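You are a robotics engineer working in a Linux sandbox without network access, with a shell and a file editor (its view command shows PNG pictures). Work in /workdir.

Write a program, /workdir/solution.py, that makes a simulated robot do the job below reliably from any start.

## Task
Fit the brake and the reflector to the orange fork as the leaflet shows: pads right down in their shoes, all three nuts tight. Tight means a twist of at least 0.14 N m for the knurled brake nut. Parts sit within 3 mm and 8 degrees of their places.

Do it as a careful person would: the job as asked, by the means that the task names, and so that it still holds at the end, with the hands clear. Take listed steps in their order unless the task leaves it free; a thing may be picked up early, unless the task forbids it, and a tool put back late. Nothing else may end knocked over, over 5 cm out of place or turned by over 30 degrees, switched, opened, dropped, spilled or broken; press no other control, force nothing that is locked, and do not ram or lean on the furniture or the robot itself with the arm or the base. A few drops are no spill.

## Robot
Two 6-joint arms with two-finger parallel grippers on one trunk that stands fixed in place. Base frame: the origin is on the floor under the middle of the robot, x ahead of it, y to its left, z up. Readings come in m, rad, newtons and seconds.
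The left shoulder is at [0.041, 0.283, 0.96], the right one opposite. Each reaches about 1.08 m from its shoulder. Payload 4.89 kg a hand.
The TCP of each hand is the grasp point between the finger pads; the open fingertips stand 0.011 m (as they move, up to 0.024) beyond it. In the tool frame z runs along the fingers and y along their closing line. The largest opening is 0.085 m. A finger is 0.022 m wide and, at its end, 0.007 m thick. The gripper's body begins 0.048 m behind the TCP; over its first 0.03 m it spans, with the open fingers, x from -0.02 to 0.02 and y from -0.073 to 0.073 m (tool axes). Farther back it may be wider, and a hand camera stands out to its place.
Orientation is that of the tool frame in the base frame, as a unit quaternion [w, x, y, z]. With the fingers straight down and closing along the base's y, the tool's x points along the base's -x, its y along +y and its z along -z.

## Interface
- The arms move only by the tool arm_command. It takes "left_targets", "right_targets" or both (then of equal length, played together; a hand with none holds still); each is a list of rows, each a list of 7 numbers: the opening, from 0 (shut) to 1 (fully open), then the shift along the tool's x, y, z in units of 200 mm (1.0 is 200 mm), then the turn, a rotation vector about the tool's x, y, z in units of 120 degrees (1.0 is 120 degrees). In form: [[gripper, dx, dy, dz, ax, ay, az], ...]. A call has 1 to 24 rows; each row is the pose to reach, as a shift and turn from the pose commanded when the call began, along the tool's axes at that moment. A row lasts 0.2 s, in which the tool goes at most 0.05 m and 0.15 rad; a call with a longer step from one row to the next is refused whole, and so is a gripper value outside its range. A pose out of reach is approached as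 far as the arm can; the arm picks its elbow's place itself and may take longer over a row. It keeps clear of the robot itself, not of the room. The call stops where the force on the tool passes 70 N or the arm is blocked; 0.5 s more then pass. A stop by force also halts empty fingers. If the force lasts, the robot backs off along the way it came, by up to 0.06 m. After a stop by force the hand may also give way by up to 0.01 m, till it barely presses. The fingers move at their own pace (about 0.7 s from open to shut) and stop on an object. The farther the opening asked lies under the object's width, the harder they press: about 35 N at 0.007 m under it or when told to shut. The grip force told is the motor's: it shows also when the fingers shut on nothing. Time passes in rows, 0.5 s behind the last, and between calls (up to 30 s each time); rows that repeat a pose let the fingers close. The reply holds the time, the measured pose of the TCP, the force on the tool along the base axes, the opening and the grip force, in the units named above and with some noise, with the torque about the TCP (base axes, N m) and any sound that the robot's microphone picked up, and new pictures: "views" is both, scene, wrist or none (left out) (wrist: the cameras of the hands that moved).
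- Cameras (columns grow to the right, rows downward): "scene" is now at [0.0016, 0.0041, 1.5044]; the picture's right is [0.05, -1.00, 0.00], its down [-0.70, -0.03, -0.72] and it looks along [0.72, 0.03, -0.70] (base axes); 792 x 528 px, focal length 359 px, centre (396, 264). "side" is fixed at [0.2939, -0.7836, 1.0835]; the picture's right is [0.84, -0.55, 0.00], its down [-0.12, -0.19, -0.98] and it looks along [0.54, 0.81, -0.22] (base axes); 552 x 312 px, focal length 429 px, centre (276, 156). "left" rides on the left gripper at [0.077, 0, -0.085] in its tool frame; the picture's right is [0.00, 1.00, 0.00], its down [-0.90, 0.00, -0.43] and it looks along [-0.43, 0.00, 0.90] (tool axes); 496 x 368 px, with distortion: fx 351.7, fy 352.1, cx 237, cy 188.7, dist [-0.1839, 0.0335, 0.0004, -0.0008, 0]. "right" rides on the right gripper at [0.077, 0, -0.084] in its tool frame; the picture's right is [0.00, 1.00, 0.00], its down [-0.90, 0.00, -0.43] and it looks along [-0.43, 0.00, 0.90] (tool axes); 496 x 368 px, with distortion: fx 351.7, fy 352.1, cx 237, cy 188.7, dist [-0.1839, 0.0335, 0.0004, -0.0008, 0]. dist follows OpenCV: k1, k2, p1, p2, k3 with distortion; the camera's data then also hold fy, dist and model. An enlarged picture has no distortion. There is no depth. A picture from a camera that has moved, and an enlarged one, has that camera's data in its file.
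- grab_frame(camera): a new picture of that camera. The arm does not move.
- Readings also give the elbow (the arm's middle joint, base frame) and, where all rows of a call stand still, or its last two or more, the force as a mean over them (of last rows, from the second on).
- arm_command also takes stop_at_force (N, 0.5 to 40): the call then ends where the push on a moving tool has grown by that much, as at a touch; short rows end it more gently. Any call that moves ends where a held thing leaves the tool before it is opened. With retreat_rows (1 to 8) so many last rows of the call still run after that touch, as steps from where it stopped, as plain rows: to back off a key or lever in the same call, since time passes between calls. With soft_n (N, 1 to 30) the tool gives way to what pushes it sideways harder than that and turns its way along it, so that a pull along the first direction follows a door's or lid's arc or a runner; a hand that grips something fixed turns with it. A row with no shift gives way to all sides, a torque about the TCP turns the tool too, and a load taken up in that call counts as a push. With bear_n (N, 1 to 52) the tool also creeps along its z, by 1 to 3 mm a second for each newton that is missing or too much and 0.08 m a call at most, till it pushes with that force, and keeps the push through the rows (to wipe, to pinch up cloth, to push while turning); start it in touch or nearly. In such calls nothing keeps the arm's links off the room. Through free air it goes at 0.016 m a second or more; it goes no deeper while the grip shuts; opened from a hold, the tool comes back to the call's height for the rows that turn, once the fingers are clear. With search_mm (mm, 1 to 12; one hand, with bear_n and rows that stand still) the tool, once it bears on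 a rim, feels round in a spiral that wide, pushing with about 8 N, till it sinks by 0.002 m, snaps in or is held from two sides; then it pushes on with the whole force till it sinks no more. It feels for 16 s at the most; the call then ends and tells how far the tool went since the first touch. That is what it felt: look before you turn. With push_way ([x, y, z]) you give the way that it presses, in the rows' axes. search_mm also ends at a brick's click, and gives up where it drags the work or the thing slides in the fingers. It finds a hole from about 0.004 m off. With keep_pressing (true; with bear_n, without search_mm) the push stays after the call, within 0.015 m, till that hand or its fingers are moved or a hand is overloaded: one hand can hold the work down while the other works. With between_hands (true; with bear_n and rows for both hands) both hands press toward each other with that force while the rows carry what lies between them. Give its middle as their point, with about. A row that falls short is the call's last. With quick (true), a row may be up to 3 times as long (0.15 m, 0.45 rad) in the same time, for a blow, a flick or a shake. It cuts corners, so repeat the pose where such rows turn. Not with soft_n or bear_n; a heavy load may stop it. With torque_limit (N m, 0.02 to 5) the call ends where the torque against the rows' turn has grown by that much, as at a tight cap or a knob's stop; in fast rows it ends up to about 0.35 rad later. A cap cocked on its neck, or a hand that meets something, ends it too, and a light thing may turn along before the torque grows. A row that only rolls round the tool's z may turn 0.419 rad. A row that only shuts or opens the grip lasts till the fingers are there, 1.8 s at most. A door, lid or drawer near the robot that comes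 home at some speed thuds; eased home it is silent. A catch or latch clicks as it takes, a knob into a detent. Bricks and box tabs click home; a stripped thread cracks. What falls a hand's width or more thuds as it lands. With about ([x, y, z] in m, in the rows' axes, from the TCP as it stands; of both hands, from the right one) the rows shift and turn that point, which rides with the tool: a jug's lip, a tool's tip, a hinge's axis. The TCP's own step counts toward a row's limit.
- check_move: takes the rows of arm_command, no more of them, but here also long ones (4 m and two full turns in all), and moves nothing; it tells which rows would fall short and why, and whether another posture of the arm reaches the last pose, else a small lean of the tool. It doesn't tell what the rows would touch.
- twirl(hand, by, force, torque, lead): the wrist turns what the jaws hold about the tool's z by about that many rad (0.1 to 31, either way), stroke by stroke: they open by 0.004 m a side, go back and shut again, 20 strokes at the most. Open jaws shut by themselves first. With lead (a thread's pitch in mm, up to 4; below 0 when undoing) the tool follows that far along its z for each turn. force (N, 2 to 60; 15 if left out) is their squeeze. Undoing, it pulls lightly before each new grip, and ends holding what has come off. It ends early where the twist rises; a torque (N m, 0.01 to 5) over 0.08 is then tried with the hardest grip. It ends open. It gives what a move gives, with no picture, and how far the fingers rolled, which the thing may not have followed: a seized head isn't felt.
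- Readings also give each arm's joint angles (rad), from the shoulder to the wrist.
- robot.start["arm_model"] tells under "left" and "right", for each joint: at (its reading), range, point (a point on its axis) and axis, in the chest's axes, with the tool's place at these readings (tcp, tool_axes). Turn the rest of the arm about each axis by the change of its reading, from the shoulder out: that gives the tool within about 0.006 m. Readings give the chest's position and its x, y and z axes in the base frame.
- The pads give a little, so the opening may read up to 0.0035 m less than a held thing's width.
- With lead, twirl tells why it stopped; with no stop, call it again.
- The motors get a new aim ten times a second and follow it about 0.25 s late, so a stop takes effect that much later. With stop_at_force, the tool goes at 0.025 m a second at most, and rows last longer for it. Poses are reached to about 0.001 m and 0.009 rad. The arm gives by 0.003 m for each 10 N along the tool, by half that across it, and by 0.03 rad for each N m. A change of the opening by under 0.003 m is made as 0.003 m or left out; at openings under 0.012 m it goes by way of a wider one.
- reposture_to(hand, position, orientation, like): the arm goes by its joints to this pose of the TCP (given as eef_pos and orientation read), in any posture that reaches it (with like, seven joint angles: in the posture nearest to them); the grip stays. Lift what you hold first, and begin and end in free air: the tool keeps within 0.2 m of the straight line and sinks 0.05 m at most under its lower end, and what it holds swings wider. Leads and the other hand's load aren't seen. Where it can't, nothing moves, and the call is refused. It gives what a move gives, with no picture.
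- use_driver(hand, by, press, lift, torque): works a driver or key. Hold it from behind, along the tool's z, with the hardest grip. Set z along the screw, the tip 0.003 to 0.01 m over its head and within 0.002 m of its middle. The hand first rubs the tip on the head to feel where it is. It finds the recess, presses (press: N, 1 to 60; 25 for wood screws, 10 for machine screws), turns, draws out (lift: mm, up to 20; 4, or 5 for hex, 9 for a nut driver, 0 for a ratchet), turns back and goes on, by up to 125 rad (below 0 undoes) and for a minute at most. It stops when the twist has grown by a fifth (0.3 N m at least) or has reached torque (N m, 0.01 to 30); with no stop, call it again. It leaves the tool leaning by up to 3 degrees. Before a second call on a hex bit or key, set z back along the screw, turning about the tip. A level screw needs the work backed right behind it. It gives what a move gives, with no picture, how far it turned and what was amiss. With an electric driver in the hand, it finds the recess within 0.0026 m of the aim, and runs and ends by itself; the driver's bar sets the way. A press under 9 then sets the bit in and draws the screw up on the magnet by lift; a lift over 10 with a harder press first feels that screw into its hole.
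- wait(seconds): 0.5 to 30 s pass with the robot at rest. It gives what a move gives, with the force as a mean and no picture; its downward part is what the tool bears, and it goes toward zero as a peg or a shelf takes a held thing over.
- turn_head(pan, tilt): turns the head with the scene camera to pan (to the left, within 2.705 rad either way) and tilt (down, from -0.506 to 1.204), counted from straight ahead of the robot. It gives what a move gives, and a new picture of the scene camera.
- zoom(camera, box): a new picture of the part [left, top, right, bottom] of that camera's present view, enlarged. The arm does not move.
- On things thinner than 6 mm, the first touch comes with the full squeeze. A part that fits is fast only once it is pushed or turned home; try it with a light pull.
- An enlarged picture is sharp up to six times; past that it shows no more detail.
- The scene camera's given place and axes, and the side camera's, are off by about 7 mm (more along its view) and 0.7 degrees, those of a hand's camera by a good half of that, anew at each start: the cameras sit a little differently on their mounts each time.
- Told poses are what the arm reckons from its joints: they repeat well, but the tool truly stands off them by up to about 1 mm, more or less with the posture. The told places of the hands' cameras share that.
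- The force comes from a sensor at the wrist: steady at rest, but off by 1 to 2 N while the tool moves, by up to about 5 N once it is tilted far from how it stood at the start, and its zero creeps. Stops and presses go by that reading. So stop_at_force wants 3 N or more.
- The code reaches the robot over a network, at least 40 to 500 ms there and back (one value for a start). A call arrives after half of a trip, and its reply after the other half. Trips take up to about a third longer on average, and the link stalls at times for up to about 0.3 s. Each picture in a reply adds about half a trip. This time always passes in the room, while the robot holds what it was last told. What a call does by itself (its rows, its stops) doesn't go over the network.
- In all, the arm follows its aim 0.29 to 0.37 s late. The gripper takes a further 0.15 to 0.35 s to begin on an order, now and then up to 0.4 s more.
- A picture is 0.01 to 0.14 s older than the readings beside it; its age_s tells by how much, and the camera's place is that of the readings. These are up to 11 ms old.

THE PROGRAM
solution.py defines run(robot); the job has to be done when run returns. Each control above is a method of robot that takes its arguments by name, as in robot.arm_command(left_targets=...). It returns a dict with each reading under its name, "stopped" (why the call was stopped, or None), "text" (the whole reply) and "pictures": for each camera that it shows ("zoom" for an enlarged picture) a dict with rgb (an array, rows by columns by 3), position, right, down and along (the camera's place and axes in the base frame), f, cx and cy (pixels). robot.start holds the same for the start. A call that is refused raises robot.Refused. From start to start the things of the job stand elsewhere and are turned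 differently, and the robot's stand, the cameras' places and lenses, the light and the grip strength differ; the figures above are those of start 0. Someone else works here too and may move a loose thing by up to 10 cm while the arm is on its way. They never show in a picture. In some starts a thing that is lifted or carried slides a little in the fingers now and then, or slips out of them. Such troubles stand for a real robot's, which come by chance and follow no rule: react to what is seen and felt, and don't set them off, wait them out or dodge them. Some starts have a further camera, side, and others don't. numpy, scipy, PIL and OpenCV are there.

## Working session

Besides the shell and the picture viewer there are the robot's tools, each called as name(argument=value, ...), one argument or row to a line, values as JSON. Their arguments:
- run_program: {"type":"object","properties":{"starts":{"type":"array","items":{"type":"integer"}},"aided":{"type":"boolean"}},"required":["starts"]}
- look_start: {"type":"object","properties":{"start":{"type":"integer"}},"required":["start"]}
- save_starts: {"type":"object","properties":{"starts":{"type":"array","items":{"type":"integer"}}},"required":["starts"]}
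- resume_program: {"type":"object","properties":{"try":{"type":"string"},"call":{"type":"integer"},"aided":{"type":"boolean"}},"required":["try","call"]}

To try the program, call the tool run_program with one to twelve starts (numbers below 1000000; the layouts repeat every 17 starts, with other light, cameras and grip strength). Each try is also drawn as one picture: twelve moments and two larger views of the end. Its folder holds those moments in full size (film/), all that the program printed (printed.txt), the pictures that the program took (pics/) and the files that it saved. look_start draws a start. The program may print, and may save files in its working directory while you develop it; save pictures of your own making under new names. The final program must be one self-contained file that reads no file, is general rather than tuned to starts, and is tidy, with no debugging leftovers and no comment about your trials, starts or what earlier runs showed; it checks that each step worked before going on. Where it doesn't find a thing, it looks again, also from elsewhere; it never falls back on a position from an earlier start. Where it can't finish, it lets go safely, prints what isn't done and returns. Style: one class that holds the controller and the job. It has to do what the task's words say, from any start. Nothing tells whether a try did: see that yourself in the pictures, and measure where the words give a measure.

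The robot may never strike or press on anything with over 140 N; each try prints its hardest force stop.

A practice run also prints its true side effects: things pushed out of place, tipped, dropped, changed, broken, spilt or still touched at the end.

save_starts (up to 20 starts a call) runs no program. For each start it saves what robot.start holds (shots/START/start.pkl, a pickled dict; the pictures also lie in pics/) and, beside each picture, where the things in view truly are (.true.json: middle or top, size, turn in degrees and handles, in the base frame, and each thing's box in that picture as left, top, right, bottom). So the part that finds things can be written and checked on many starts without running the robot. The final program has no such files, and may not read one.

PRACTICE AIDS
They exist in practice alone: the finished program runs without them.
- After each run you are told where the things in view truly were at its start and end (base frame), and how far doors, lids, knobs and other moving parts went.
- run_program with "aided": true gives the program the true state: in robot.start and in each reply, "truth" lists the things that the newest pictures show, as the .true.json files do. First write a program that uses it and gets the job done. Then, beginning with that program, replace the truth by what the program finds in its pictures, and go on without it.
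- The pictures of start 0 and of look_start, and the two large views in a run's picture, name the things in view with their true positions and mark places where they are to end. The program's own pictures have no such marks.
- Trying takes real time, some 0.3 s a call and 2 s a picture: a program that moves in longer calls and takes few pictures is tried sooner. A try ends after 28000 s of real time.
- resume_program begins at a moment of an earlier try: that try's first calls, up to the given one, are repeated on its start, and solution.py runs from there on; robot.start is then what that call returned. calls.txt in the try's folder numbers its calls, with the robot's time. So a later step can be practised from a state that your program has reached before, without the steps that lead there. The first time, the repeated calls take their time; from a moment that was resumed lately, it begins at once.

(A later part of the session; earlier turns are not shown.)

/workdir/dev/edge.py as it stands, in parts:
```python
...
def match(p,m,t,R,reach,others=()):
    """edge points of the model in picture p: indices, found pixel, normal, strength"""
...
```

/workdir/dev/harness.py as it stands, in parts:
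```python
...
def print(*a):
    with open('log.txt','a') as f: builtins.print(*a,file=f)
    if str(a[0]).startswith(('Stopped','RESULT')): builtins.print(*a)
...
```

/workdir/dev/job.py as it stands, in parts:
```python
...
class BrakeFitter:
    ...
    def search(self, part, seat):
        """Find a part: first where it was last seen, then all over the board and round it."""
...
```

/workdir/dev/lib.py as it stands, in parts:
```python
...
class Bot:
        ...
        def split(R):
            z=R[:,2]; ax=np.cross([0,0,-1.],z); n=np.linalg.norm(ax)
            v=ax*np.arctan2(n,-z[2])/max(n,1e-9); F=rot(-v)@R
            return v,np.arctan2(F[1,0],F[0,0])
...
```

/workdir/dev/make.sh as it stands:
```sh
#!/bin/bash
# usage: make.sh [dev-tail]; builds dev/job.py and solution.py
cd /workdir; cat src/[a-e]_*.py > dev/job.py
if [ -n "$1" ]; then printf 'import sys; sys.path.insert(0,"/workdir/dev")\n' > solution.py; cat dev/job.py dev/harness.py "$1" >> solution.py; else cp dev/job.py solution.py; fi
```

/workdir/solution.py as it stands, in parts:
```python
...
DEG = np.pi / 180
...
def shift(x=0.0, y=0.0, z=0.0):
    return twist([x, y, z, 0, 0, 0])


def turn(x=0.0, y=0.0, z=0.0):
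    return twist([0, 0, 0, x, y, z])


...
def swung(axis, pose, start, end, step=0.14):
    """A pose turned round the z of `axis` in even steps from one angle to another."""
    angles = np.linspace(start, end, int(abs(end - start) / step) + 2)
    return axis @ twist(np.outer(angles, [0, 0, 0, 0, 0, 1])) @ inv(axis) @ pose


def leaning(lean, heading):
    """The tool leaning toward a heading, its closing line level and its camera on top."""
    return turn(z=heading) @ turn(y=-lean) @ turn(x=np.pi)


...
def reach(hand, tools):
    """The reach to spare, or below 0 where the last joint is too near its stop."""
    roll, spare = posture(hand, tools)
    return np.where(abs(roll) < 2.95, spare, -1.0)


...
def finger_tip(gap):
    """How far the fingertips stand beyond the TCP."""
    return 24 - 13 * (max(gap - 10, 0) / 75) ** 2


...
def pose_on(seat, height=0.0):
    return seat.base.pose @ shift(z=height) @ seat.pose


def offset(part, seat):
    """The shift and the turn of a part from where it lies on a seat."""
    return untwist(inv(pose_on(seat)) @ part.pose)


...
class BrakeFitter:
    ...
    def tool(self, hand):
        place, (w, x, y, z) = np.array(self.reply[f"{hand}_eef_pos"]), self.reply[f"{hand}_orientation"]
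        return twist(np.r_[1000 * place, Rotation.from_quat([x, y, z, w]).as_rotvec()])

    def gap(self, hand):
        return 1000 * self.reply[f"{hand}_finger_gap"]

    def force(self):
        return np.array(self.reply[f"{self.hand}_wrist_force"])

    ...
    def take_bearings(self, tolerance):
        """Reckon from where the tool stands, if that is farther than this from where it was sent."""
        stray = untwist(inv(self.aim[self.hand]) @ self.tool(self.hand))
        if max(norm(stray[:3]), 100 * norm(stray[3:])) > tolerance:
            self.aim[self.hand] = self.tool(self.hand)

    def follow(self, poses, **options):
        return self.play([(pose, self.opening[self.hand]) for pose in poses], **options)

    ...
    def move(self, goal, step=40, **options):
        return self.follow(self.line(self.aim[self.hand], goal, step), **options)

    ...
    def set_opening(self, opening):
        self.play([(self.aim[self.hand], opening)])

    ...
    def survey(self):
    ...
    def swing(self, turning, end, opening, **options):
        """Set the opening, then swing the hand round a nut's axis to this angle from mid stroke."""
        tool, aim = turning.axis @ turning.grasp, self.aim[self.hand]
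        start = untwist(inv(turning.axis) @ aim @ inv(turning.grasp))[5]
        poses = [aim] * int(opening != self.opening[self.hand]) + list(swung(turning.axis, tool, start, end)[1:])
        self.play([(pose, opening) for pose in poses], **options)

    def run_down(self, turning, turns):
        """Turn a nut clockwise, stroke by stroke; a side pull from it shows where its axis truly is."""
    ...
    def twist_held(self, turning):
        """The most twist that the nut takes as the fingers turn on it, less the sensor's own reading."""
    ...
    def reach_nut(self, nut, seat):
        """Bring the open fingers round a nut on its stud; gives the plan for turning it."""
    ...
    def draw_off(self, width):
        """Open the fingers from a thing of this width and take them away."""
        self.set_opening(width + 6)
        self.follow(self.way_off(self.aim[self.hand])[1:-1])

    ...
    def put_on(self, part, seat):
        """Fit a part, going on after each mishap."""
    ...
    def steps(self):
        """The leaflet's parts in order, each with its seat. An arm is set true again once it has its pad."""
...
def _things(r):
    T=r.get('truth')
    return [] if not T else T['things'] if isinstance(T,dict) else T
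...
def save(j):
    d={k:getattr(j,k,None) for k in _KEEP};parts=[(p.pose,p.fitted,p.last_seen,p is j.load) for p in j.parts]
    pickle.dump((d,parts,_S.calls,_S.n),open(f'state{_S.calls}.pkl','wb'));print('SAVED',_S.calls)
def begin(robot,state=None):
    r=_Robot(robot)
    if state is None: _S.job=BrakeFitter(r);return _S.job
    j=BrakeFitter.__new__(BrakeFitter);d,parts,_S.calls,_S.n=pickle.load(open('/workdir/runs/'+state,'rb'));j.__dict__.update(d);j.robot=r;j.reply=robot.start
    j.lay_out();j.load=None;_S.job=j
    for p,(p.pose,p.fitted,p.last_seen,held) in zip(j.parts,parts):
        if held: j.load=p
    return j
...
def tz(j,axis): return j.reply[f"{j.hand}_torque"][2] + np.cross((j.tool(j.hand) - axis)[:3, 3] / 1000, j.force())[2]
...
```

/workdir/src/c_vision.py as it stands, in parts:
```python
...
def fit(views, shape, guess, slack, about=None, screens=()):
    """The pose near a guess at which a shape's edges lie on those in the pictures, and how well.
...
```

run_program(
  starts=[521,519,48,525,538,511,514,518,523,524,536,539],
  aided=true,
)

```text
start 521: the program ran to its end; ended at 2315 s after 971 calls; force stops 0; side effects: none; picture: runs/040_start521/film.png
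truly, at the start (base frame, m): cradle brake arm middle [0.826, 0.404, 0.743], turned 179.0 degrees; clamp brake arm middle [0.745, -0.298, 0.741], turned -128.0 degrees; brake pad middle [0.81, 0.18, 0.769], turned -90.0 degrees; boss washer middle [0.8, 0.08, 0.752], turned -90.0 degrees; booster sleeve middle [0.855, 0.08, 0.757], turned -90.0 degrees; brake pad middle [0.81, 0.135, 0.769], turned -90.0 degrees; boss washer middle [0.8, 0.032, 0.752], turned -90.0 degrees; booster sleeve middle [0.855, 0.032, 0.757], turned -90.0 degrees; brake booster middle [0.985, 0.359, 0.753], turned -90.0 degrees; white reflector middle [0.985, -0.343, 0.754], turned -90.0 degrees; knurled brake nut middle [0.825, -0.035, 0.756], turned -90.0 degrees; knurled brake nut middle [0.825, -0.085, 0.756], turned -90.0 degrees; knurled brake nut middle [0.825, -0.135, 0.756], turned -90.0 degrees
truly, at the end (base frame, m): cradle brake arm middle [0.95, -0.036, 0.796], turned -90.0 degrees; clamp brake arm middle [1.029, -0.032, 0.797], turned -87.0 degrees; brake pad middle [1.009, -0.017, 0.803], turned 93.0 degrees; boss washer middle [1.03, 0.013, 0.822], turned -6.0 degrees; booster sleeve middle [1.03, 0.013, 0.829], turned -19.0 degrees; brake pad middle [0.97, -0.018, 0.803], turned -91.0 degrees; boss washer middle [0.946, 0.013, 0.822], turned 24.0 degrees; booster sleeve middle [0.946, 0.013, 0.829], turned 9.0 degrees; brake booster middle [0.988, -0.027, 0.838], turned -89.0 degrees; white reflector middle [0.99, -0.148, 0.812], turned -91.0 degrees; knurled brake nut middle [1.03, 0.014, 0.845], turned -46.0 degrees; knurled brake nut middle [0.946, 0.013, 0.845], turned -57.0 degrees; knurled brake nut middle [0.99, -0.121, 0.815], turned 61.0 degrees
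RESULT 13 6815 103

start 519: the program ran to its end; ended at 2342 s after 983 calls; force stops 0; side effects: none; picture: runs/040_start519/film.png
truly, at the start (base frame, m): cradle brake arm middle [0.722, 0.313, 0.743], turned -12.0 degrees; clamp brake arm middle [0.72, -0.149, 0.741], turned -66.0 degrees; brake pad middle [0.76, 0.18, 0.769], turned -90.0 degrees; boss washer middle [0.75, 0.08, 0.752], turned -90.0 degrees; booster sleeve middle [0.805, 0.08, 0.757], turned -90.0 degrees; brake pad middle [0.76, 0.135, 0.769], turned -90.0 degrees; boss washer middle [0.75, 0.032, 0.752], turned -90.0 degrees; booster sleeve middle [0.805, 0.032, 0.757], turned -90.0 degrees; brake booster middle [0.935, 0.359, 0.753], turned -90.0 degrees; white reflector middle [0.935, -0.343, 0.754], turned -90.0 degrees; knurled brake nut middle [0.775, -0.035, 0.756], turned -90.0 degrees; knurled brake nut middle [0.775, -0.085, 0.756], turned -90.0 degrees; knurled brake nut middle [0.775, -0.135, 0.756], turned -90.0 degrees
truly, at the end (base frame, m): cradle brake arm middle [0.898, -0.034, 0.796], turned -90.0 degrees; clamp brake arm middle [0.974, -0.031, 0.797], turned -89.0 degrees; brake pad middle [0.954, -0.016, 0.803], turned 91.0 degrees; boss washer middle [0.978, 0.014, 0.822], turned 7.0 degrees; booster sleeve middle [0.977, 0.014, 0.829], turned -62.0 degrees; brake pad middle [0.917, -0.016, 0.803], turned -90.0 degrees; boss washer middle [0.894, 0.015, 0.822], turned 66.0 degrees; booster sleeve middle [0.893, 0.014, 0.829], turned -115.0 degrees; brake booster middle [0.935, -0.026, 0.838], turned -90.0 degrees; white reflector middle [0.935, -0.147, 0.812], turned -90.0 degrees; knurled brake nut middle [0.978, 0.014, 0.845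], turned -65.0 degrees; knurled brake nut middle [0.894, 0.014, 0.845], turned -131.0 degrees; knurled brake nut middle [0.936, -0.12, 0.815], turned -119.0 degrees
RESULT 13 6347 100

start 48: the program ran to its end; ended at 1746 s after 831 calls; force stops 0; side effects: none; picture: runs/040_start48/film.png
truly, at the start (base frame, m): cradle brake arm middle [0.74, 0.346, 0.769], turned 45.0 degrees; clamp brake arm middle [0.716, -0.28, 0.757], turned 12.0 degrees; brake pad middle [0.71, 0.23, 0.769], turned -90.0 degrees; boss washer middle [0.7, 0.13, 0.752], turned -90.0 degrees; booster sleeve middle [0.755, 0.13, 0.757], turned -90.0 degrees; brake pad middle [0.71, 0.185, 0.769], turned -90.0 degrees; boss washer middle [0.7, 0.082, 0.752], turned -90.0 degrees; booster sleeve middle [0.755, 0.082, 0.757], turned -90.0 degrees; brake booster middle [0.885, 0.409, 0.753], turned -90.0 degrees; white reflector middle [0.885, -0.293, 0.754], turned -90.0 degrees; knurled brake nut middle [0.725, 0.015, 0.756], turned -90.0 degrees; knurled brake nut middle [0.725, -0.035, 0.756], turned -90.0 degrees; knurled brake nut middle [0.725, -0.085, 0.756], turned -90.0 degrees
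truly, at the end (base frame, m): cradle brake arm middle [0.846, 0.016, 0.796], turned -91.0 degrees; clamp brake arm middle [0.924, 0.019, 0.797], turned -89.0 degrees; brake pad middle [0.904, 0.034, 0.803], turned 91.0 degrees; boss washer middle [0.927, 0.065, 0.822], turned 73.0 degrees; booster sleeve middle [0.926, 0.064, 0.829], turned -162.0 degrees; brake pad middle [0.867, 0.034, 0.803], turned -91.0 degrees; boss washer middle [0.843, 0.064, 0.822], turned 75.0 degrees; booster sleeve middle [0.842, 0.064, 0.829], turned -43.0 degrees; brake booster middle [0.884, 0.024, 0.838], turned -90.0 degrees; white reflector middle [0.885, -0.097, 0.812], turned -90.0 degrees; knurled brake nut middle [0.927, 0.065, 0.845], turned 160.0 degrees; knurled brake nut middle [0.843, 0.065, 0.845], turned -91.0 degrees; knurled brake nut middle [0.885, -0.069, 0.815], turned -96.0 degrees
RESULT 13 4817 93

start 525: the program ran to its end; ended at 2304 s after 1202 calls; force stops 0; side effects: none; picture: runs/040_start525/film.png
truly, at the start (base frame, m): cradle brake arm middle [0.734, 0.479, 0.743], turned 132.0 degrees; clamp brake arm middle [0.713, -0.181, 0.74], turned 81.0 degrees; brake pad middle [0.76, 0.28, 0.769], turned -90.0 degrees; boss washer middle [0.75, 0.18, 0.752], turned -90.0 degrees; booster sleeve middle [0.805, 0.18, 0.757], turned -90.0 degrees; brake pad middle [0.76, 0.235, 0.769], turned -90.0 degrees; boss washer middle [0.75, 0.132, 0.752], turned -90.0 degrees; booster sleeve middle [0.805, 0.132, 0.757], turned -90.0 degrees; brake booster middle [0.935, 0.459, 0.753], turned -90.0 degrees; white reflector middle [0.935, -0.243, 0.754], turned -90.0 degrees; knurled brake nut middle [0.775, 0.065, 0.756], turned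 -90.0 degrees; knurled brake nut middle [0.775, 0.015, 0.756], turned -90.0 degrees; knurled brake nut middle [0.775, -0.035, 0.756], turned -90.0 degrees
truly, at the end (base frame, m): cradle brake arm middle [0.899, 0.065, 0.796], turned -90.0 degrees; clamp brake arm middle [0.976, 0.069, 0.797], turned -89.0 degrees; brake pad middle [0.955, 0.084, 0.803], turned 91.0 degrees; boss washer middle [0.979, 0.114, 0.822], turned 53.0 degrees; booster sleeve middle [0.979, 0.114, 0.829], turned -89.0 degrees; brake pad middle [0.92, 0.084, 0.803], turned -90.0 degrees; boss washer middle [0.895, 0.113, 0.822], turned 91.0 degrees; booster sleeve middle [0.895, 0.113, 0.829], turned -60.0 degrees; brake booster middle [0.937, 0.073, 0.838], turned -90.0 degrees; white reflector middle [0.938, -0.048, 0.812], turned -90.0 degrees; knurled brake nut middle [0.979, 0.114, 0.845], turned -164.0 degrees; knurled brake nut middle [0.895, 0.113, 0.845], turned -89.0 degrees; knurled brake nut middle [0.938, -0.02, 0.815], turned 76.0 degrees
RESULT 13 7155 102

start 538: the program ran to its end; ended at 2450 s after 1003 calls; force stops 0; side effects: none; picture: runs/040_start538/film.png
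truly, at the start (base frame, m): cradle brake arm middle [0.826, 0.404, 0.743], turned 179.0 degrees; clamp brake arm middle [0.745, -0.298, 0.741], turned -128.0 degrees; brake pad middle [0.81, 0.18, 0.769], turned -90.0 degrees; boss washer middle [0.8, 0.08, 0.752], turned -90.0 degrees; booster sleeve middle [0.855, 0.08, 0.757], turned -90.0 degrees; brake pad middle [0.81, 0.135, 0.769], turned -90.0 degrees; boss washer middle [0.8, 0.032, 0.752], turned -90.0 degrees; booster sleeve middle [0.855, 0.032, 0.757], turned -90.0 degrees; brake booster middle [0.985, 0.359, 0.753], turned -90.0 degrees; white reflector middle [0.985, -0.343, 0.754], turned -90.0 degrees; knurled brake nut middle [0.825, -0.035, 0.756], turned -90.0 degrees; knurled brake nut middle [0.825, -0.085, 0.756], turned -90.0 degrees; knurled brake nut middle [0.825, -0.135, 0.756], turned -90.0 degrees
truly, at the end (base frame, m): cradle brake arm middle [0.95, -0.036, 0.796], turned -90.0 degrees; clamp brake arm middle [1.028, -0.032, 0.797], turned -87.0 degrees; brake pad middle [1.008, -0.017, 0.803], turned 94.0 degrees; boss washer middle [1.03, 0.013, 0.822], turned -5.0 degrees; booster sleeve middle [1.03, 0.013, 0.829], turned -21.0 degrees; brake pad middle [0.969, -0.018, 0.803], turned -90.0 degrees; boss washer middle [0.946, 0.012, 0.822], turned -90.0 degrees; booster sleeve middle [0.946, 0.012, 0.829], turned 14.0 degrees; brake booster middle [0.988, -0.028, 0.837], turned -89.0 degrees; white reflector middle [0.99, -0.148, 0.812], turned -90.0 degrees; knurled brake nut middle [1.03, 0.014, 0.845], turned -41.0 degrees; knurled brake nut middle [0.946, 0.012, 0.845], turned -45.0 degrees; knurled brake nut middle [0.99, -0.121, 0.815], turned 58.0 degrees
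RESULT 13 6716 132

start 511: the program ran to its end; ended at 2147 s after 962 calls; force stops 0; side effects: none; picture: runs/040_start511/film.png
truly, at the start (base frame, m): cradle brake arm middle [0.704, 0.345, 0.743], turned 90.0 degrees; clamp brake arm middle [0.773, -0.31, 0.745], turned 65.0 degrees; brake pad middle [0.71, 0.23, 0.769], turned -90.0 degrees; boss washer middle [0.7, 0.13, 0.752], turned -90.0 degrees; booster sleeve middle [0.755, 0.13, 0.757], turned -90.0 degrees; brake pad middle [0.71, 0.185, 0.769], turned -90.0 degrees; boss washer middle [0.7, 0.082, 0.752], turned -90.0 degrees; booster sleeve middle [0.755, 0.082, 0.757], turned -90.0 degrees; brake booster middle [0.885, 0.409, 0.753], turned -90.0 degrees; white reflector middle [0.885, -0.293, 0.754], turned -90.0 degrees; knurled brake nut middle [0.725, 0.015, 0.756], turned -90.0 degrees; knurled brake nut middle [0.725, -0.035, 0.756], turned -90.0 degrees; knurled brake nut middle [0.725, -0.085, 0.756], turned -90.0 degrees
truly, at the end (base frame, m): cradle brake arm middle [0.846, 0.016, 0.796], turned -91.0 degrees; clamp brake arm middle [0.924, 0.019, 0.797], turned -89.0 degrees; brake pad middle [0.903, 0.034, 0.803], turned 91.0 degrees; boss washer middle [0.927, 0.064, 0.822], turned 38.0 degrees; booster sleeve middle [0.927, 0.064, 0.829], turned -70.0 degrees; brake pad middle [0.866, 0.034, 0.803], turned -89.0 degrees; boss washer middle [0.843, 0.064, 0.822], turned 55.0 degrees; booster sleeve middle [0.843, 0.064, 0.829], turned -87.0 degrees; brake booster middle [0.884, 0.024, 0.838], turned -90.0 degrees; white reflector middle [0.885, -0.097, 0.812], turned -90.0 degrees; knurled brake nut middle [0.927, 0.064, 0.845], turned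 146.0 degrees; knurled brake nut middle [0.843, 0.064, 0.845], turned -112.0 degrees; knurled brake nut middle [0.885, -0.07, 0.815], turned -75.0 degrees
RESULT 13 5703 110

start 514: the program ran to its end; ended at 1939 s after 828 calls; force stops 0; side effects: none; picture: runs/040_start514/film.png
truly, at the start (base frame, m): cradle brake arm middle [0.727, 0.475, 0.741], turned -132.0 degrees; clamp brake arm middle [0.805, -0.233, 0.745], turned 22.0 degrees; brake pad middle [0.76, 0.28, 0.769], turned -90.0 degrees; boss washer middle [0.75, 0.18, 0.752], turned -90.0 degrees; booster sleeve middle [0.805, 0.18, 0.757], turned -90.0 degrees; brake pad middle [0.76, 0.235, 0.769], turned -90.0 degrees; boss washer middle [0.75, 0.132, 0.752], turned -90.0 degrees; booster sleeve middle [0.805, 0.132, 0.757], turned -90.0 degrees; brake booster middle [0.935, 0.459, 0.753], turned -90.0 degrees; white reflector middle [0.935, -0.243, 0.754], turned -90.0 degrees; knurled brake nut middle [0.775, 0.065, 0.756], turned -90.0 degrees; knurled brake nut middle [0.775, 0.015, 0.756], turned -90.0 degrees; knurled brake nut middle [0.775, -0.035, 0.756], turned -90.0 degrees
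truly, at the end (base frame, m): cradle brake arm middle [0.899, 0.066, 0.796], turned -91.0 degrees; clamp brake arm middle [0.976, 0.07, 0.797], turned -89.0 degrees; brake pad middle [0.956, 0.084, 0.803], turned 91.0 degrees; boss washer middle [0.979, 0.115, 0.822], turned 41.0 degrees; booster sleeve middle [0.979, 0.115, 0.829], turned -151.0 degrees; brake pad middle [0.919, 0.084, 0.803], turned -91.0 degrees; boss washer middle [0.895, 0.114, 0.822], turned 60.0 degrees; booster sleeve middle [0.895, 0.114, 0.829], turned -101.0 degrees; brake booster middle [0.937, 0.074, 0.837], turned -90.0 degrees; white reflector middle [0.938, -0.047, 0.812], turned -91.0 degrees; knurled brake nut middle [0.979, 0.115, 0.845], turned 148.0 degrees; knurled brake nut middle [0.895, 0.115, 0.845], turned -128.0 degrees; knurled brake nut middle [0.938, -0.019, 0.815], turned 62.0 degrees
RESULT 13 5457 90

start 518: the program ran to its end; ended at 2349 s after 897 calls; force stops 0; side effects: none; picture: runs/040_start518/film.png
truly, at the start (base frame, m): cradle brake arm middle [0.727, 0.366, 0.743], turned 96.0 degrees; clamp brake arm middle [0.717, -0.136, 0.741], turned -92.0 degrees; brake pad middle [0.76, 0.18, 0.769], turned -90.0 degrees; boss washer middle [0.75, 0.08, 0.752], turned -90.0 degrees; booster sleeve middle [0.805, 0.08, 0.757], turned -90.0 degrees; brake pad middle [0.76, 0.135, 0.769], turned -90.0 degrees; boss washer middle [0.75, 0.032, 0.752], turned -90.0 degrees; booster sleeve middle [0.805, 0.032, 0.757], turned -90.0 degrees; brake booster middle [0.935, 0.359, 0.753], turned -90.0 degrees; white reflector middle [0.935, -0.343, 0.754], turned -90.0 degrees; knurled brake nut middle [0.775, -0.035, 0.756], turned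 -90.0 degrees; knurled brake nut middle [0.775, -0.085, 0.756], turned -90.0 degrees; knurled brake nut middle [0.775, -0.135, 0.756], turned -90.0 degrees
truly, at the end (base frame, m): cradle brake arm middle [0.897, -0.034, 0.796], turned -91.0 degrees; clamp brake arm middle [0.974, -0.031, 0.797], turned -90.0 degrees; brake pad middle [0.953, -0.016, 0.803], turned 90.0 degrees; boss washer middle [0.977, 0.014, 0.822], turned -9.0 degrees; booster sleeve middle [0.977, 0.014, 0.829], turned -61.0 degrees; brake pad middle [0.917, -0.016, 0.803], turned -91.0 degrees; boss washer middle [0.893, 0.015, 0.822], turned 34.0 degrees; booster sleeve middle [0.893, 0.014, 0.829], turned -116.0 degrees; brake booster middle [0.935, -0.026, 0.837], turned -90.0 degrees; white reflector middle [0.935, -0.147, 0.812], turned -91.0 degrees; knurled brake nut middle [0.977, 0.015, 0.845], turned -105.0 degrees; knurled brake nut middle [0.893, 0.015, 0.845], turned -145.0 degrees; knurled brake nut middle [0.935, -0.119, 0.815], turned -161.0 degrees
RESULT 13 6500 98

start 523: the program ran to its end; ended at 2116 s after 864 calls; force stops 0; side effects: none; picture: runs/040_start523/film.png
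truly, at the start (base frame, m): cradle brake arm middle [0.725, 0.383, 0.743], turned 39.0 degrees; clamp brake arm middle [0.677, -0.261, 0.745], turned 145.0 degrees; brake pad middle [0.71, 0.23, 0.769], turned -90.0 degrees; boss washer middle [0.7, 0.13, 0.752], turned -90.0 degrees; booster sleeve middle [0.755, 0.13, 0.757], turned -90.0 degrees; brake pad middle [0.71, 0.185, 0.769], turned -90.0 degrees; boss washer middle [0.7, 0.082, 0.752], turned -90.0 degrees; booster sleeve middle [0.755, 0.082, 0.757], turned -90.0 degrees; brake booster middle [0.885, 0.409, 0.753], turned -90.0 degrees; white reflector middle [0.885, -0.293, 0.754], turned -90.0 degrees; knurled brake nut middle [0.725, 0.015, 0.756], turned -90.0 degrees; knurled brake nut middle [0.725, -0.035, 0.756], turned -90.0 degrees; knurled brake nut middle [0.725, -0.085, 0.756], turned -90.0 degrees; brake board middle [0.81, 0.065, 0.759], turned -90.0 degrees; fork jig middle [0.885, 0.062, 0.793], turned -90.0 degrees
truly, at the end (base frame, m): cradle brake arm middle [0.846, 0.016, 0.796], turned -91.0 degrees; clamp brake arm middle [0.924, 0.019, 0.797], turned -89.0 degrees; brake pad middle [0.904, 0.034, 0.803], turned 91.0 degrees; boss washer middle [0.927, 0.064, 0.822], turned 116.0 degrees; booster sleeve middle [0.926, 0.064, 0.829], turned -86.0 degrees; brake pad middle [0.865, 0.034, 0.803], turned -91.0 degrees; boss washer middle [0.843, 0.064, 0.822], turned 76.0 degrees; booster sleeve middle [0.842, 0.064, 0.829], turned -116.0 degrees; brake booster middle [0.884, 0.024, 0.838], turned -90.0 degrees; white reflector middle [0.884, -0.097, 0.812], turned -90.0 degrees; knurled brake nut middle [0.927, 0.064, 0.845], turned -55.0 degrees; knurled brake nut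 middle [0.843, 0.064, 0.845], turned -100.0 degrees; knurled brake nut middle [0.885, -0.07, 0.815], turned -30.0 degrees
RESULT 13 5808 102

start 524: the program ran to its end; ended at 2363 s after 1251 calls; force stops 0; side effects: none; picture: runs/040_start524/film.png
truly, at the start (base frame, m): cradle brake arm middle [0.74, 0.346, 0.769], turned 45.0 degrees; clamp brake arm middle [0.716, -0.28, 0.757], turned 12.0 degrees; brake pad middle [0.71, 0.23, 0.769], turned -90.0 degrees; boss washer middle [0.7, 0.13, 0.752], turned -90.0 degrees; booster sleeve middle [0.755, 0.13, 0.757], turned -90.0 degrees; brake pad middle [0.71, 0.185, 0.769], turned -90.0 degrees; boss washer middle [0.7, 0.082, 0.752], turned -90.0 degrees; booster sleeve middle [0.755, 0.082, 0.757], turned -90.0 degrees; brake booster middle [0.885, 0.409, 0.753], turned -90.0 degrees; white reflector middle [0.885, -0.293, 0.754], turned -90.0 degrees; knurled brake nut middle [0.725, 0.015, 0.756], turned -90.0 degrees; knurled brake nut middle [0.725, -0.035, 0.756], turned -90.0 degrees; knurled brake nut middle [0.725, -0.085, 0.756], turned -90.0 degrees; brake board middle [0.81, 0.065, 0.759], turned -90.0 degrees; fork jig middle [0.885, 0.062, 0.793], turned -90.0 degrees
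truly, at the end (base frame, m): cradle brake arm middle [0.847, 0.016, 0.796], turned -90.0 degrees; clamp brake arm middle [0.924, 0.019, 0.797], turned -88.0 degrees; brake pad middle [0.904, 0.033, 0.803], turned 92.0 degrees; boss washer middle [0.927, 0.064, 0.822], turned 78.0 degrees; booster sleeve middle [0.927, 0.064, 0.829], turned 150.0 degrees; brake pad middle [0.867, 0.034, 0.803], turned -90.0 degrees; boss washer middle [0.843, 0.064, 0.822], turned 90.0 degrees; booster sleeve middle [0.843, 0.064, 0.829], turned 157.0 degrees; brake booster middle [0.884, 0.024, 0.838], turned -90.0 degrees; white reflector middle [0.884, -0.097, 0.812], turned -90.0 degrees; knurled brake nut middle [0.927, 0.064, 0.845], turned 172.0 degrees; knurled brake nut middle [0.843, 0.064, 0.845], turned -95.0 degrees; knurled brake nut middle [0.885, -0.07, 0.815], turned -70.0 degrees
RESULT 13 7542 94

start 536: the program ran to its end; ended at 1988 s after 860 calls; force stops 0; side effects: none; picture: runs/040_start536/film.png
truly, at the start (base frame, m): cradle brake arm middle [0.722, 0.312, 0.743], turned -12.0 degrees; clamp brake arm middle [0.72, -0.15, 0.741], turned -66.0 degrees; brake pad middle [0.76, 0.18, 0.769], turned -90.0 degrees; boss washer middle [0.75, 0.08, 0.752], turned -90.0 degrees; booster sleeve middle [0.805, 0.08, 0.757], turned -90.0 degrees; brake pad middle [0.76, 0.135, 0.769], turned -90.0 degrees; boss washer middle [0.75, 0.032, 0.752], turned -90.0 degrees; booster sleeve middle [0.805, 0.032, 0.757], turned -90.0 degrees; brake booster middle [0.935, 0.359, 0.753], turned -90.0 degrees; white reflector middle [0.935, -0.343, 0.754], turned -90.0 degrees; knurled brake nut middle [0.775, -0.035, 0.756], turned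 -90.0 degrees; knurled brake nut middle [0.775, -0.085, 0.756], turned -90.0 degrees; knurled brake nut middle [0.775, -0.135, 0.756], turned -90.0 degrees
truly, at the end (base frame, m): cradle brake arm middle [0.896, -0.034, 0.796], turned -91.0 degrees; clamp brake arm middle [0.974, -0.031, 0.797], turned -89.0 degrees; brake pad middle [0.954, -0.016, 0.803], turned 91.0 degrees; boss washer middle [0.977, 0.014, 0.822], turned 25.0 degrees; booster sleeve middle [0.976, 0.014, 0.829], turned -17.0 degrees; brake pad middle [0.917, -0.016, 0.803], turned -91.0 degrees; boss washer middle [0.893, 0.014, 0.822], turned 72.0 degrees; booster sleeve middle [0.892, 0.014, 0.829], turned -108.0 degrees; brake booster middle [0.934, -0.026, 0.837], turned -90.0 degrees; white reflector middle [0.934, -0.147, 0.812], turned -90.0 degrees; knurled brake nut middle [0.977, 0.014, 0.845], turned -71.0 degrees; knurled brake nut middle [0.893, 0.014, 0.845], turned -143.0 degrees; knurled brake nut middle [0.935, -0.12, 0.815], turned -127.0 degrees
RESULT 13 5825 92

start 539: the program ran to its end; ended at 2182 s after 855 calls; force stops 0; side effects: none; picture: runs/040_start539/film.png
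truly, at the start (base frame, m): cradle brake arm middle [0.785, 0.35, 0.764], turned 91.0 degrees; clamp brake arm middle [0.803, -0.301, 0.772], turned -128.0 degrees; brake pad middle [0.76, 0.18, 0.769], turned -90.0 degrees; boss washer middle [0.75, 0.08, 0.752], turned -90.0 degrees; booster sleeve middle [0.805, 0.08, 0.757], turned -90.0 degrees; brake pad middle [0.76, 0.135, 0.769], turned -90.0 degrees; boss washer middle [0.75, 0.032, 0.752], turned -90.0 degrees; booster sleeve middle [0.805, 0.032, 0.757], turned -90.0 degrees; brake booster middle [0.935, 0.359, 0.753], turned -90.0 degrees; white reflector middle [0.935, -0.343, 0.754], turned -90.0 degrees; knurled brake nut middle [0.775, -0.035, 0.756], turned -90.0 degrees; knurled brake nut middle [0.775, -0.085, 0.756], turned -90.0 degrees; knurled brake nut middle [0.775, -0.135, 0.756], turned -90.0 degrees; brake board middle [0.86, 0.015, 0.759], turned -90.0 degrees
truly, at the end (base frame, m): cradle brake arm middle [0.897, -0.034, 0.796], turned -90.0 degrees; clamp brake arm middle [0.975, -0.031, 0.797], turned -88.0 degrees; brake pad middle [0.955, -0.017, 0.803], turned 92.0 degrees; boss washer middle [0.977, 0.014, 0.822], turned 8.0 degrees; booster sleeve middle [0.977, 0.014, 0.829], turned -59.0 degrees; brake pad middle [0.917, -0.016, 0.803], turned -91.0 degrees; boss washer middle [0.893, 0.014, 0.822], turned 30.0 degrees; booster sleeve middle [0.893, 0.014, 0.829], turned -48.0 degrees; brake booster middle [0.934, -0.027, 0.837], turned -90.0 degrees; white reflector middle [0.935, -0.148, 0.812], turned -91.0 degrees; knurled brake nut middle [0.977, 0.014, 0.845], turned -32.0 degrees; knurled brake nut middle [0.893, 0.014, 0.845], turned -134.0 degrees; knurled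 brake nut middle [0.935, -0.12, 0.815], turned -87.0 degrees
RESULT 13 6457 92
```

```bash
cd /workdir/dev; cp -r ../src ../src_ctx11b; cat > marg.py <<'EOF'
import sys,re,glob,collections
Q=collections.defaultdict(list)
for run in sys.argv[1:]:
  for d in sorted(glob.glob(f'/workdir/runs/{run}_start*')):
    L=open(d+'/log.txt').read().splitlines();n=d.split('start')[1];tw=[];cur=''
    for i,l in enumerate(L):
        m=re.search(r'route ([a-z ]+):',l)
        if m: cur=m[1]
        m=re.match(r'  fit(\d+) (\w+) q=([\d.]+)',l)
        if m:
            k=m[2]
            nx=re.match(r'  fit(\d+) (\w+) q=([\d.]+)',L[i+1]);pv=re.match(r'  fit(\d+) (\w+) q=([\d.]+)',L[i-1])
            if k=='measure_base': Q[k,cur,nx[2] if nx else 'line_up'].append((float(m[3]),n,m[1]))
            if k=='come_to' and nx and nx[2]==k or k=='measure_nut' or k=='find_kit' and pv and pv[2]==k: Q[k,cur,''].append((float(m[3]),n,m[1]))
            if k=='check_seat':
                if pv and pv[2]==k: Q[k,cur,''][-1]=max(Q[k,cur,''][-1],(float(m[3]),n,m[1]))
                else: Q[k,cur,''].append((float(m[3]),n,m[1]))
        m=re.search(r'twist_held : ([-\d.]+)',l)
        if m: tw.append(f'{float(m[1]):.3f}')
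        if ' screw nut' in l: tw.append('|')
        if 'TROUBLE' in l: print('   ',n,cur,l[:130])
    print(n,*tw)
for k in sorted(Q): v=sorted(Q[k]);print(*k,len(v),'med',v[len(v)//2][0],' '.join(f'{a}({b}:{c})' for a,b,c in v[:3]))
EOF
python marg.py 040
```

```text
48 0.176 | 0.172 | 0.176 |
511 0.197 | 0.180 | 0.185 |
514 0.233 | 0.237 | 0.320 |
518 0.295 | 0.288 | 0.302 |
    519 pad 160 t=363 TROUBLE in line_up: the hand can't get over its place
519 0.192 | 0.178 | 0.197 |
521 0.196 | 0.246 | 0.322 |
523 0.199 | 0.196 | 0.221 |
524 0.126 0.139 0.123 0.103 0.121 | 0.142 0.136 0.135 0.135 0.128 | 0.118 0.115 0.142 0.124 0.129 |
525 0.135 0.158 0.157 0.149 0.187 | 0.118 0.109 0.135 0.130 0.117 | 0.205 |
536 0.238 | 0.236 | 0.225 |
    538 washer 316 t=714 TROUBLE in line_up: the washer is not where it should be
538 0.200 | 0.248 | 0.313 |
539 0.240 | 0.270 | 0.293 |
check_seat booster  12 med 0.68 0.61(525:123) 0.64(539:095) 0.65(538:177)
check_seat clamp arm  12 med 0.69 0.63(525:035) 0.65(514:035) 0.66(524:035)
check_seat cradle arm  21 med 0.67 0.6(523:044) 0.6(525:042) 0.62(521:040)
check_seat nut  36 med 0.8 0.73(518:122) 0.74(539:113) 0.77(511:126)
check_seat pad  36 med 0.67 0.54(525:059) 0.58(523:060) 0.58(525:070)
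check_seat reflector  12 med 0.66 0.53(538:208) 0.54(521:142) 0.62(525:152)
check_seat sleeve  24 med 0.83 0.77(525:109) 0.79(511:105) 0.8(521:099)
check_seat washer  24 med 0.86 0.83(521:085) 0.83(538:156) 0.83(539:074)
come_to booster  12 med 0.71 0.66(48:089) 0.68(523:109) 0.68(525:117)
come_to clamp arm  12 med 0.64 0.57(539:029) 0.59(536:029) 0.61(521:029)
come_to cradle arm  21 med 0.66 0.56(48:036) 0.57(525:036) 0.62(514:036)
come_to nut  36 med 0.81 0.69(539:125) 0.72(48:107) 0.72(521:146)
come_to pad  36 med 0.72 0.58(48:043) 0.6(525:066) 0.6(525:085)
come_to reflector  12 med 0.6 0.55(539:118) 0.57(518:127) 0.58(48:118)
come_to sleeve  24 med 0.85 0.74(48:075) 0.77(521:093) 0.77(539:075)
come_to washer  26 med 0.83 0.65(539:068) 0.72(539:061) 0.75(521:079)
find_kit   24 med 0.61 0.56(525:002) 0.56(538:002) 0.57(518:002)
find_kit pad  1 med 0.58 0.58(519:056)
find_kit washer  2 med 0.53 0.52(538:119) 0.53(538:085)
measure_base booster check_seat 12 med 0.59 0.54(525:122) 0.56(536:098) 0.56(538:176)
measure_base booster line_up 12 med 0.59 0.55(523:113) 0.55(525:121) 0.55(539:093)
measure_base clamp arm check_seat 12 med 0.56 0.52(521:034) 0.53(525:034) 0.55(514:034)
measure_base clamp arm line_up 12 med 0.61 0.52(525:033) 0.57(536:033) 0.57(538:033)
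measure_base cradle arm check_seat 17 med 0.57 0.49(525:048) 0.5(525:041) 0.54(511:054)
measure_base cradle arm line_up 15 med 0.62 0.56(525:040) 0.56(525:047) 0.56(536:040)
measure_base nut check_seat 36 med 0.62 0.52(519:141) 0.54(525:140) 0.56(48:101)
measure_base nut line_up 36 med 0.66 0.54(525:157) 0.57(48:129) 0.59(525:139)
measure_base nut measure_nut 72 med 0.62 0.51(48:114) 0.54(511:156) 0.55(525:162)
measure_base pad check_seat 36 med 0.7 0.44(525:087) 0.49(519:062) 0.54(519:079)
measure_base pad line_up 29 med 0.75 0.6(521:054) 0.61(519:061) 0.63(538:054)
measure_base reflector check_seat 12 med 0.59 0.56(511:147) 0.56(514:123) 0.57(518:132)
measure_base reflector line_up 12 med 0.6 0.52(521:140) 0.53(525:150) 0.54(538:204)
measure_base sleeve check_seat 24 med 0.68 0.6(525:108) 0.61(514:087) 0.61(539:080)
measure_base sleeve line_up 24 med 0.65 0.58(539:079) 0.61(525:107) 0.61(525:114)
measure_base washer check_seat 24 med 0.72 0.61(539:066) 0.63(539:073) 0.64(523:093)
measure_base washer line_up 24 med 0.65 0.57(539:072) 0.6(518:074) 0.6(523:085)
measure_nut nut  72 med 0.78 0.69(48:115) 0.69(48:117) 0.7(518:115)
```

```bash
cd /workdir/dev; cat > y8.py <<'EOF'
def run(robot):
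    j=begin(robot);st=j.steps();j.survey()
    j.put_on(*st[-2]);st[-2][0].pose=pose_on(st[-2][1])
    nut,seat=st[-1];j.screw=lambda *a:True;j.put_on(nut,seat)
    T=j.reach_nut(nut,seat);H=j.hand;P=T.axis[:3,3].copy();h=offset(nut,seat)[2]
    def Y():
        for cam in (H,'scene'):
            r=j.robot.grab_frame(camera=cam)
            L=[t for t in _things(r) if 'nut' in t['name'] and norm(1000*np.array(t['centre'][:2])-P[:2])<10]
            if L: return int(L[0]['yaw'])
    G=lambda:j.reply[H+'_grasp_force']
    print('X h',round(h,1),Y(),'lean',round(np.degrees(np.arccos(-(T.axis@T.grasp)[2,2].clip(-1,1)))))
    j.run_down(T,7.2);y=Y();t=j.twist_held(T);print('X round1',y,round(t,3),Y(),'grip',G())
    j.swing(T,0,24);save(j);pickle.dump(T,open('turning.pkl','wb'))
    def limits(gap,L,a0=25):
        out=''
        for lim in L:
            j.swing(T,a0*DEG,24);j.take_bearings(.7);j.swing(T,-25*DEG,gap,torque_limit=lim);s=bool(j.reply['stopped']);out+=f' {lim}:{int(s)}'
            if not s and out.count(':0')>1: break
        return out+f' yaw {Y()}'
    print('X open',limits(24,(.02,.03,.04,.06,.08)))
    print('X shut',limits(0,(.14,.15,.16,.17,.18,.19,.2,.22,.24,.26,.28)))
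    print('X shut',limits(0,(.14,.15,.16,.17,.18,.19,.2,.22,.24,.26,.28),35))
    def curve(gap,pre=None):
        A=np.linspace(18,-18,13)*DEG;idle=[]
        for a in A[::3]: j.swing(T,a,24);idle.append(tz(j,T.axis))
        base=np.polyfit(A[::3],idle,1);j.swing(T,A[0],24);f0=j.force();j.swing(T,A[0],gap);out=[];g=T.grasp
        if pre is not None: T.grasp=pre(g)
        for a in A: j.swing(T,a,gap);out.append(round(100*(tz(j,T.axis)-np.polyval(base,a))))
        f=j.force()-f0;gp=j.gap(H);T.grasp=g;j.swing(T,A[-1],gap);j.swing(T,0,24)
        return f'{out} F {f} gap {gp:.1f} yaw {Y()}'
    def regrasp(g):
        j.swing(T,0,24);j.move(shift(z=15)@T.axis@T.grasp,5);T.grasp=g;j.move(shift(z=15)@T.axis@T.grasp,5);j.move(T.axis@T.grasp,2.5,stop_at_force=5)
    g0=T.grasp
    print('X plain',curve(0))
    print('X side',curve(0,lambda g:g@shift(y=1)))
    about=shift(z=6.5)
    print('X roll',curve(0,lambda g:about@turn(*g[:3,0]*5*DEG)@inv(about)@g))
    print('X down',curve(0,lambda g:shift(z=-1.5)@g))
    for off in (-8,8):
        regrasp(g0@shift(x=off));print('X edge',off,curve(0))
    V=shift(z=3)@turn(z=np.arctan2(*g0[1::-1,0]))@leaning(0,0)@shift(z=-finger_tip(18))
    if reach(H,T.axis@V)>5 and reach(H,shift(z=15)@T.axis@V)>2:
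        regrasp(V);out=''
        for q in (.14,.15,.16,.17,.18,.2,.22,.24):
            j.reply=j.robot.twirl(hand=H,by=1.0,force=60,torque=q,lead=1);out+=f' {q}:{int(bool(j.reply["stopped"]))}'
            if out.count(':0')>1: break
        print('X TWIRL',out,Y())
        j.aim[H]=j.tool(H);j.opening[H]=j.gap(H)
    regrasp(g0);j.swing(T,18*DEG,24);j.move(shift(z=13)@j.aim[H],5);j.set_opening(12.5);f0=j.force();t0=tz(j,T.axis)
    for F in (20,40):
        j.move(shift(z=-10)@j.aim[H],1,stop_at_force=5)
        for _ in range(8):
            p=j.force()-f0
            if p[2]>F-2: break
            j.move(shift(z=-min(3,max(1,.25*(F-p[2]))))@j.aim[H])
        out=[];a0=j.aim[H]
        for p in swung(T.axis,a0,0,-36*DEG,.09)[1:]:
            j.follow([p]);out.append(round(100*(tz(j,T.axis)-t0)))
        print('X top',F,out,j.force()-f0,'gap',j.gap(H),Y())
        j.move(shift(z=13)@T.axis@turn(z=-18*DEG)@g0,4);j.follow(swung(T.axis,j.aim[H],0,36*DEG))
    j.draw_off(18)
EOF
cd ..; dev/make.sh dev/y8.py; python -c "import ast;ast.parse(open('solution.py').read())"
```

```text
(no output)
```

run_program(
  starts=[524,307],
  aided=true,
)

```text
start 524: the program crashed; ended at 804 s after 442 calls; force stops 0; side effects: br nut2 is still touched; picture: runs/041_start524/film.png
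truly, at the start (base frame, m): cradle brake arm middle [0.74, 0.346, 0.769], turned 45.0 degrees; clamp brake arm middle [0.716, -0.28, 0.757], turned 12.0 degrees; brake pad middle [0.71, 0.23, 0.769], turned -90.0 degrees; boss washer middle [0.7, 0.13, 0.752], turned -90.0 degrees; booster sleeve middle [0.755, 0.13, 0.757], turned -90.0 degrees; brake pad middle [0.71, 0.185, 0.769], turned -90.0 degrees; boss washer middle [0.7, 0.082, 0.752], turned -90.0 degrees; booster sleeve middle [0.755, 0.082, 0.757], turned -90.0 degrees; brake booster middle [0.885, 0.409, 0.753], turned -90.0 degrees; white reflector middle [0.885, -0.293, 0.754], turned -90.0 degrees; knurled brake nut middle [0.725, 0.015, 0.756], turned -90.0 degrees; knurled brake nut middle [0.725, -0.035, 0.756], turned -90.0 degrees; knurled brake nut middle [0.725, -0.085, 0.756], turned -90.0 degrees; brake board middle [0.81, 0.065, 0.759], turned -90.0 degrees; fork jig middle [0.885, 0.062, 0.793], turned -90.0 degrees
truly, at the end (base frame, m): cradle brake arm middle [0.757, 0.368, 0.743], turned -154.0 degrees; clamp brake arm middle [0.716, -0.279, 0.757], turned 12.0 degrees; brake pad middle [0.71, 0.23, 0.769], turned -90.0 degrees; boss washer middle [0.7, 0.13, 0.752], turned -90.0 degrees; booster sleeve middle [0.755, 0.13, 0.757], turned -90.0 degrees; brake pad middle [0.71, 0.185, 0.769], turned -90.0 degrees; boss washer middle [0.7, 0.082, 0.752], turned -90.0 degrees; booster sleeve middle [0.755, 0.082, 0.757], turned -90.0 degrees; brake booster middle [0.885, 0.409, 0.753], turned -90.0 degrees; white reflector middle [0.884, -0.097, 0.812], turned -91.0 degrees; knurled brake nut middle [0.725, 0.015, 0.756], turned -90.0 degrees; knurled brake nut middle [0.725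, -0.035, 0.756], turned -90.0 degrees; knurled brake nut middle [0.884, -0.069, 0.815], turned -126.0 degrees; fork jig middle [0.885, 0.062, 0.793], turned -90.0 degrees; brake board middle [0.81, 0.065, 0.759], turned -90.0 degrees; leaflet middle [1.109, 0.038, 0.863], turned -94.0 degrees
Traceback (most recent call last):
  File "solution.py", line 1834, in run
    j.follow([p]);out.append(round(100*(tz(j,T.axis)-t0)))
    ~~~~~~~~^^^^^
  File "solution.py", line 757, in follow
    return self.play([(pose, self.opening[self.hand]) for pose in poses], **options)
           ~~~~~~~~~^^^^^^^^^^^^^^^^^^^^^^^^^^^^^^^^^^^^^^^^^^^^^^^^^^^^^^^^^^^^^^^^
  File "solution.py", line 746, in play
    raise RuntimeError(self.reply["stopped"])
RuntimeError: stopped in row 1 (right hand): the held thing left the tool; the commanded pose is now the measured one

start 307: the program ran to its end; ended at 859 s after 466 calls; force stops 0; side effects: none; picture: runs/041_start307/film.png
truly, at the start (base frame, m): cradle brake arm middle [0.704, 0.345, 0.743], turned 90.0 degrees; clamp brake arm middle [0.773, -0.31, 0.745], turned 65.0 degrees; brake pad middle [0.71, 0.23, 0.769], turned -90.0 degrees; boss washer middle [0.7, 0.13, 0.752], turned -90.0 degrees; booster sleeve middle [0.755, 0.13, 0.757], turned -90.0 degrees; brake pad middle [0.71, 0.185, 0.769], turned -90.0 degrees; boss washer middle [0.7, 0.082, 0.752], turned -90.0 degrees; booster sleeve middle [0.755, 0.082, 0.757], turned -90.0 degrees; brake booster middle [0.885, 0.409, 0.753], turned -90.0 degrees; white reflector middle [0.885, -0.293, 0.754], turned -90.0 degrees; knurled brake nut middle [0.725, 0.015, 0.756], turned -90.0 degrees; knurled brake nut middle [0.725, -0.035,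 0.756], turned -90.0 degrees; knurled brake nut middle [0.725, -0.085, 0.756], turned -90.0 degrees
truly, at the end (base frame, m): cradle brake arm middle [0.704, 0.345, 0.743], turned 90.0 degrees; clamp brake arm middle [0.772, -0.309, 0.745], turned 65.0 degrees; brake pad middle [0.71, 0.23, 0.769], turned -90.0 degrees; boss washer middle [0.7, 0.13, 0.752], turned -90.0 degrees; booster sleeve middle [0.755, 0.13, 0.757], turned -90.0 degrees; brake pad middle [0.71, 0.185, 0.769], turned -90.0 degrees; boss washer middle [0.7, 0.082, 0.752], turned -90.0 degrees; booster sleeve middle [0.755, 0.082, 0.757], turned -90.0 degrees; brake booster middle [0.885, 0.409, 0.753], turned -90.0 degrees; white reflector middle [0.884, -0.097, 0.812], turned -91.0 degrees; knurled brake nut middle [0.725, 0.015, 0.756], turned -90.0 degrees; knurled brake nut middle [0.725, -0.035, 0.756], turned -90.0 degrees; knurled brake nut middle [0.884, -0.069, 0.815], turned -61.0 degrees; fork jig middle [0.885, 0.062, 0.793], turned -90.0 degrees; brake board middle [0.81, 0.065, 0.759], turned -90.0 degrees; leaflet middle [1.141, 0.036, 0.863], turned -78.0 degrees
```

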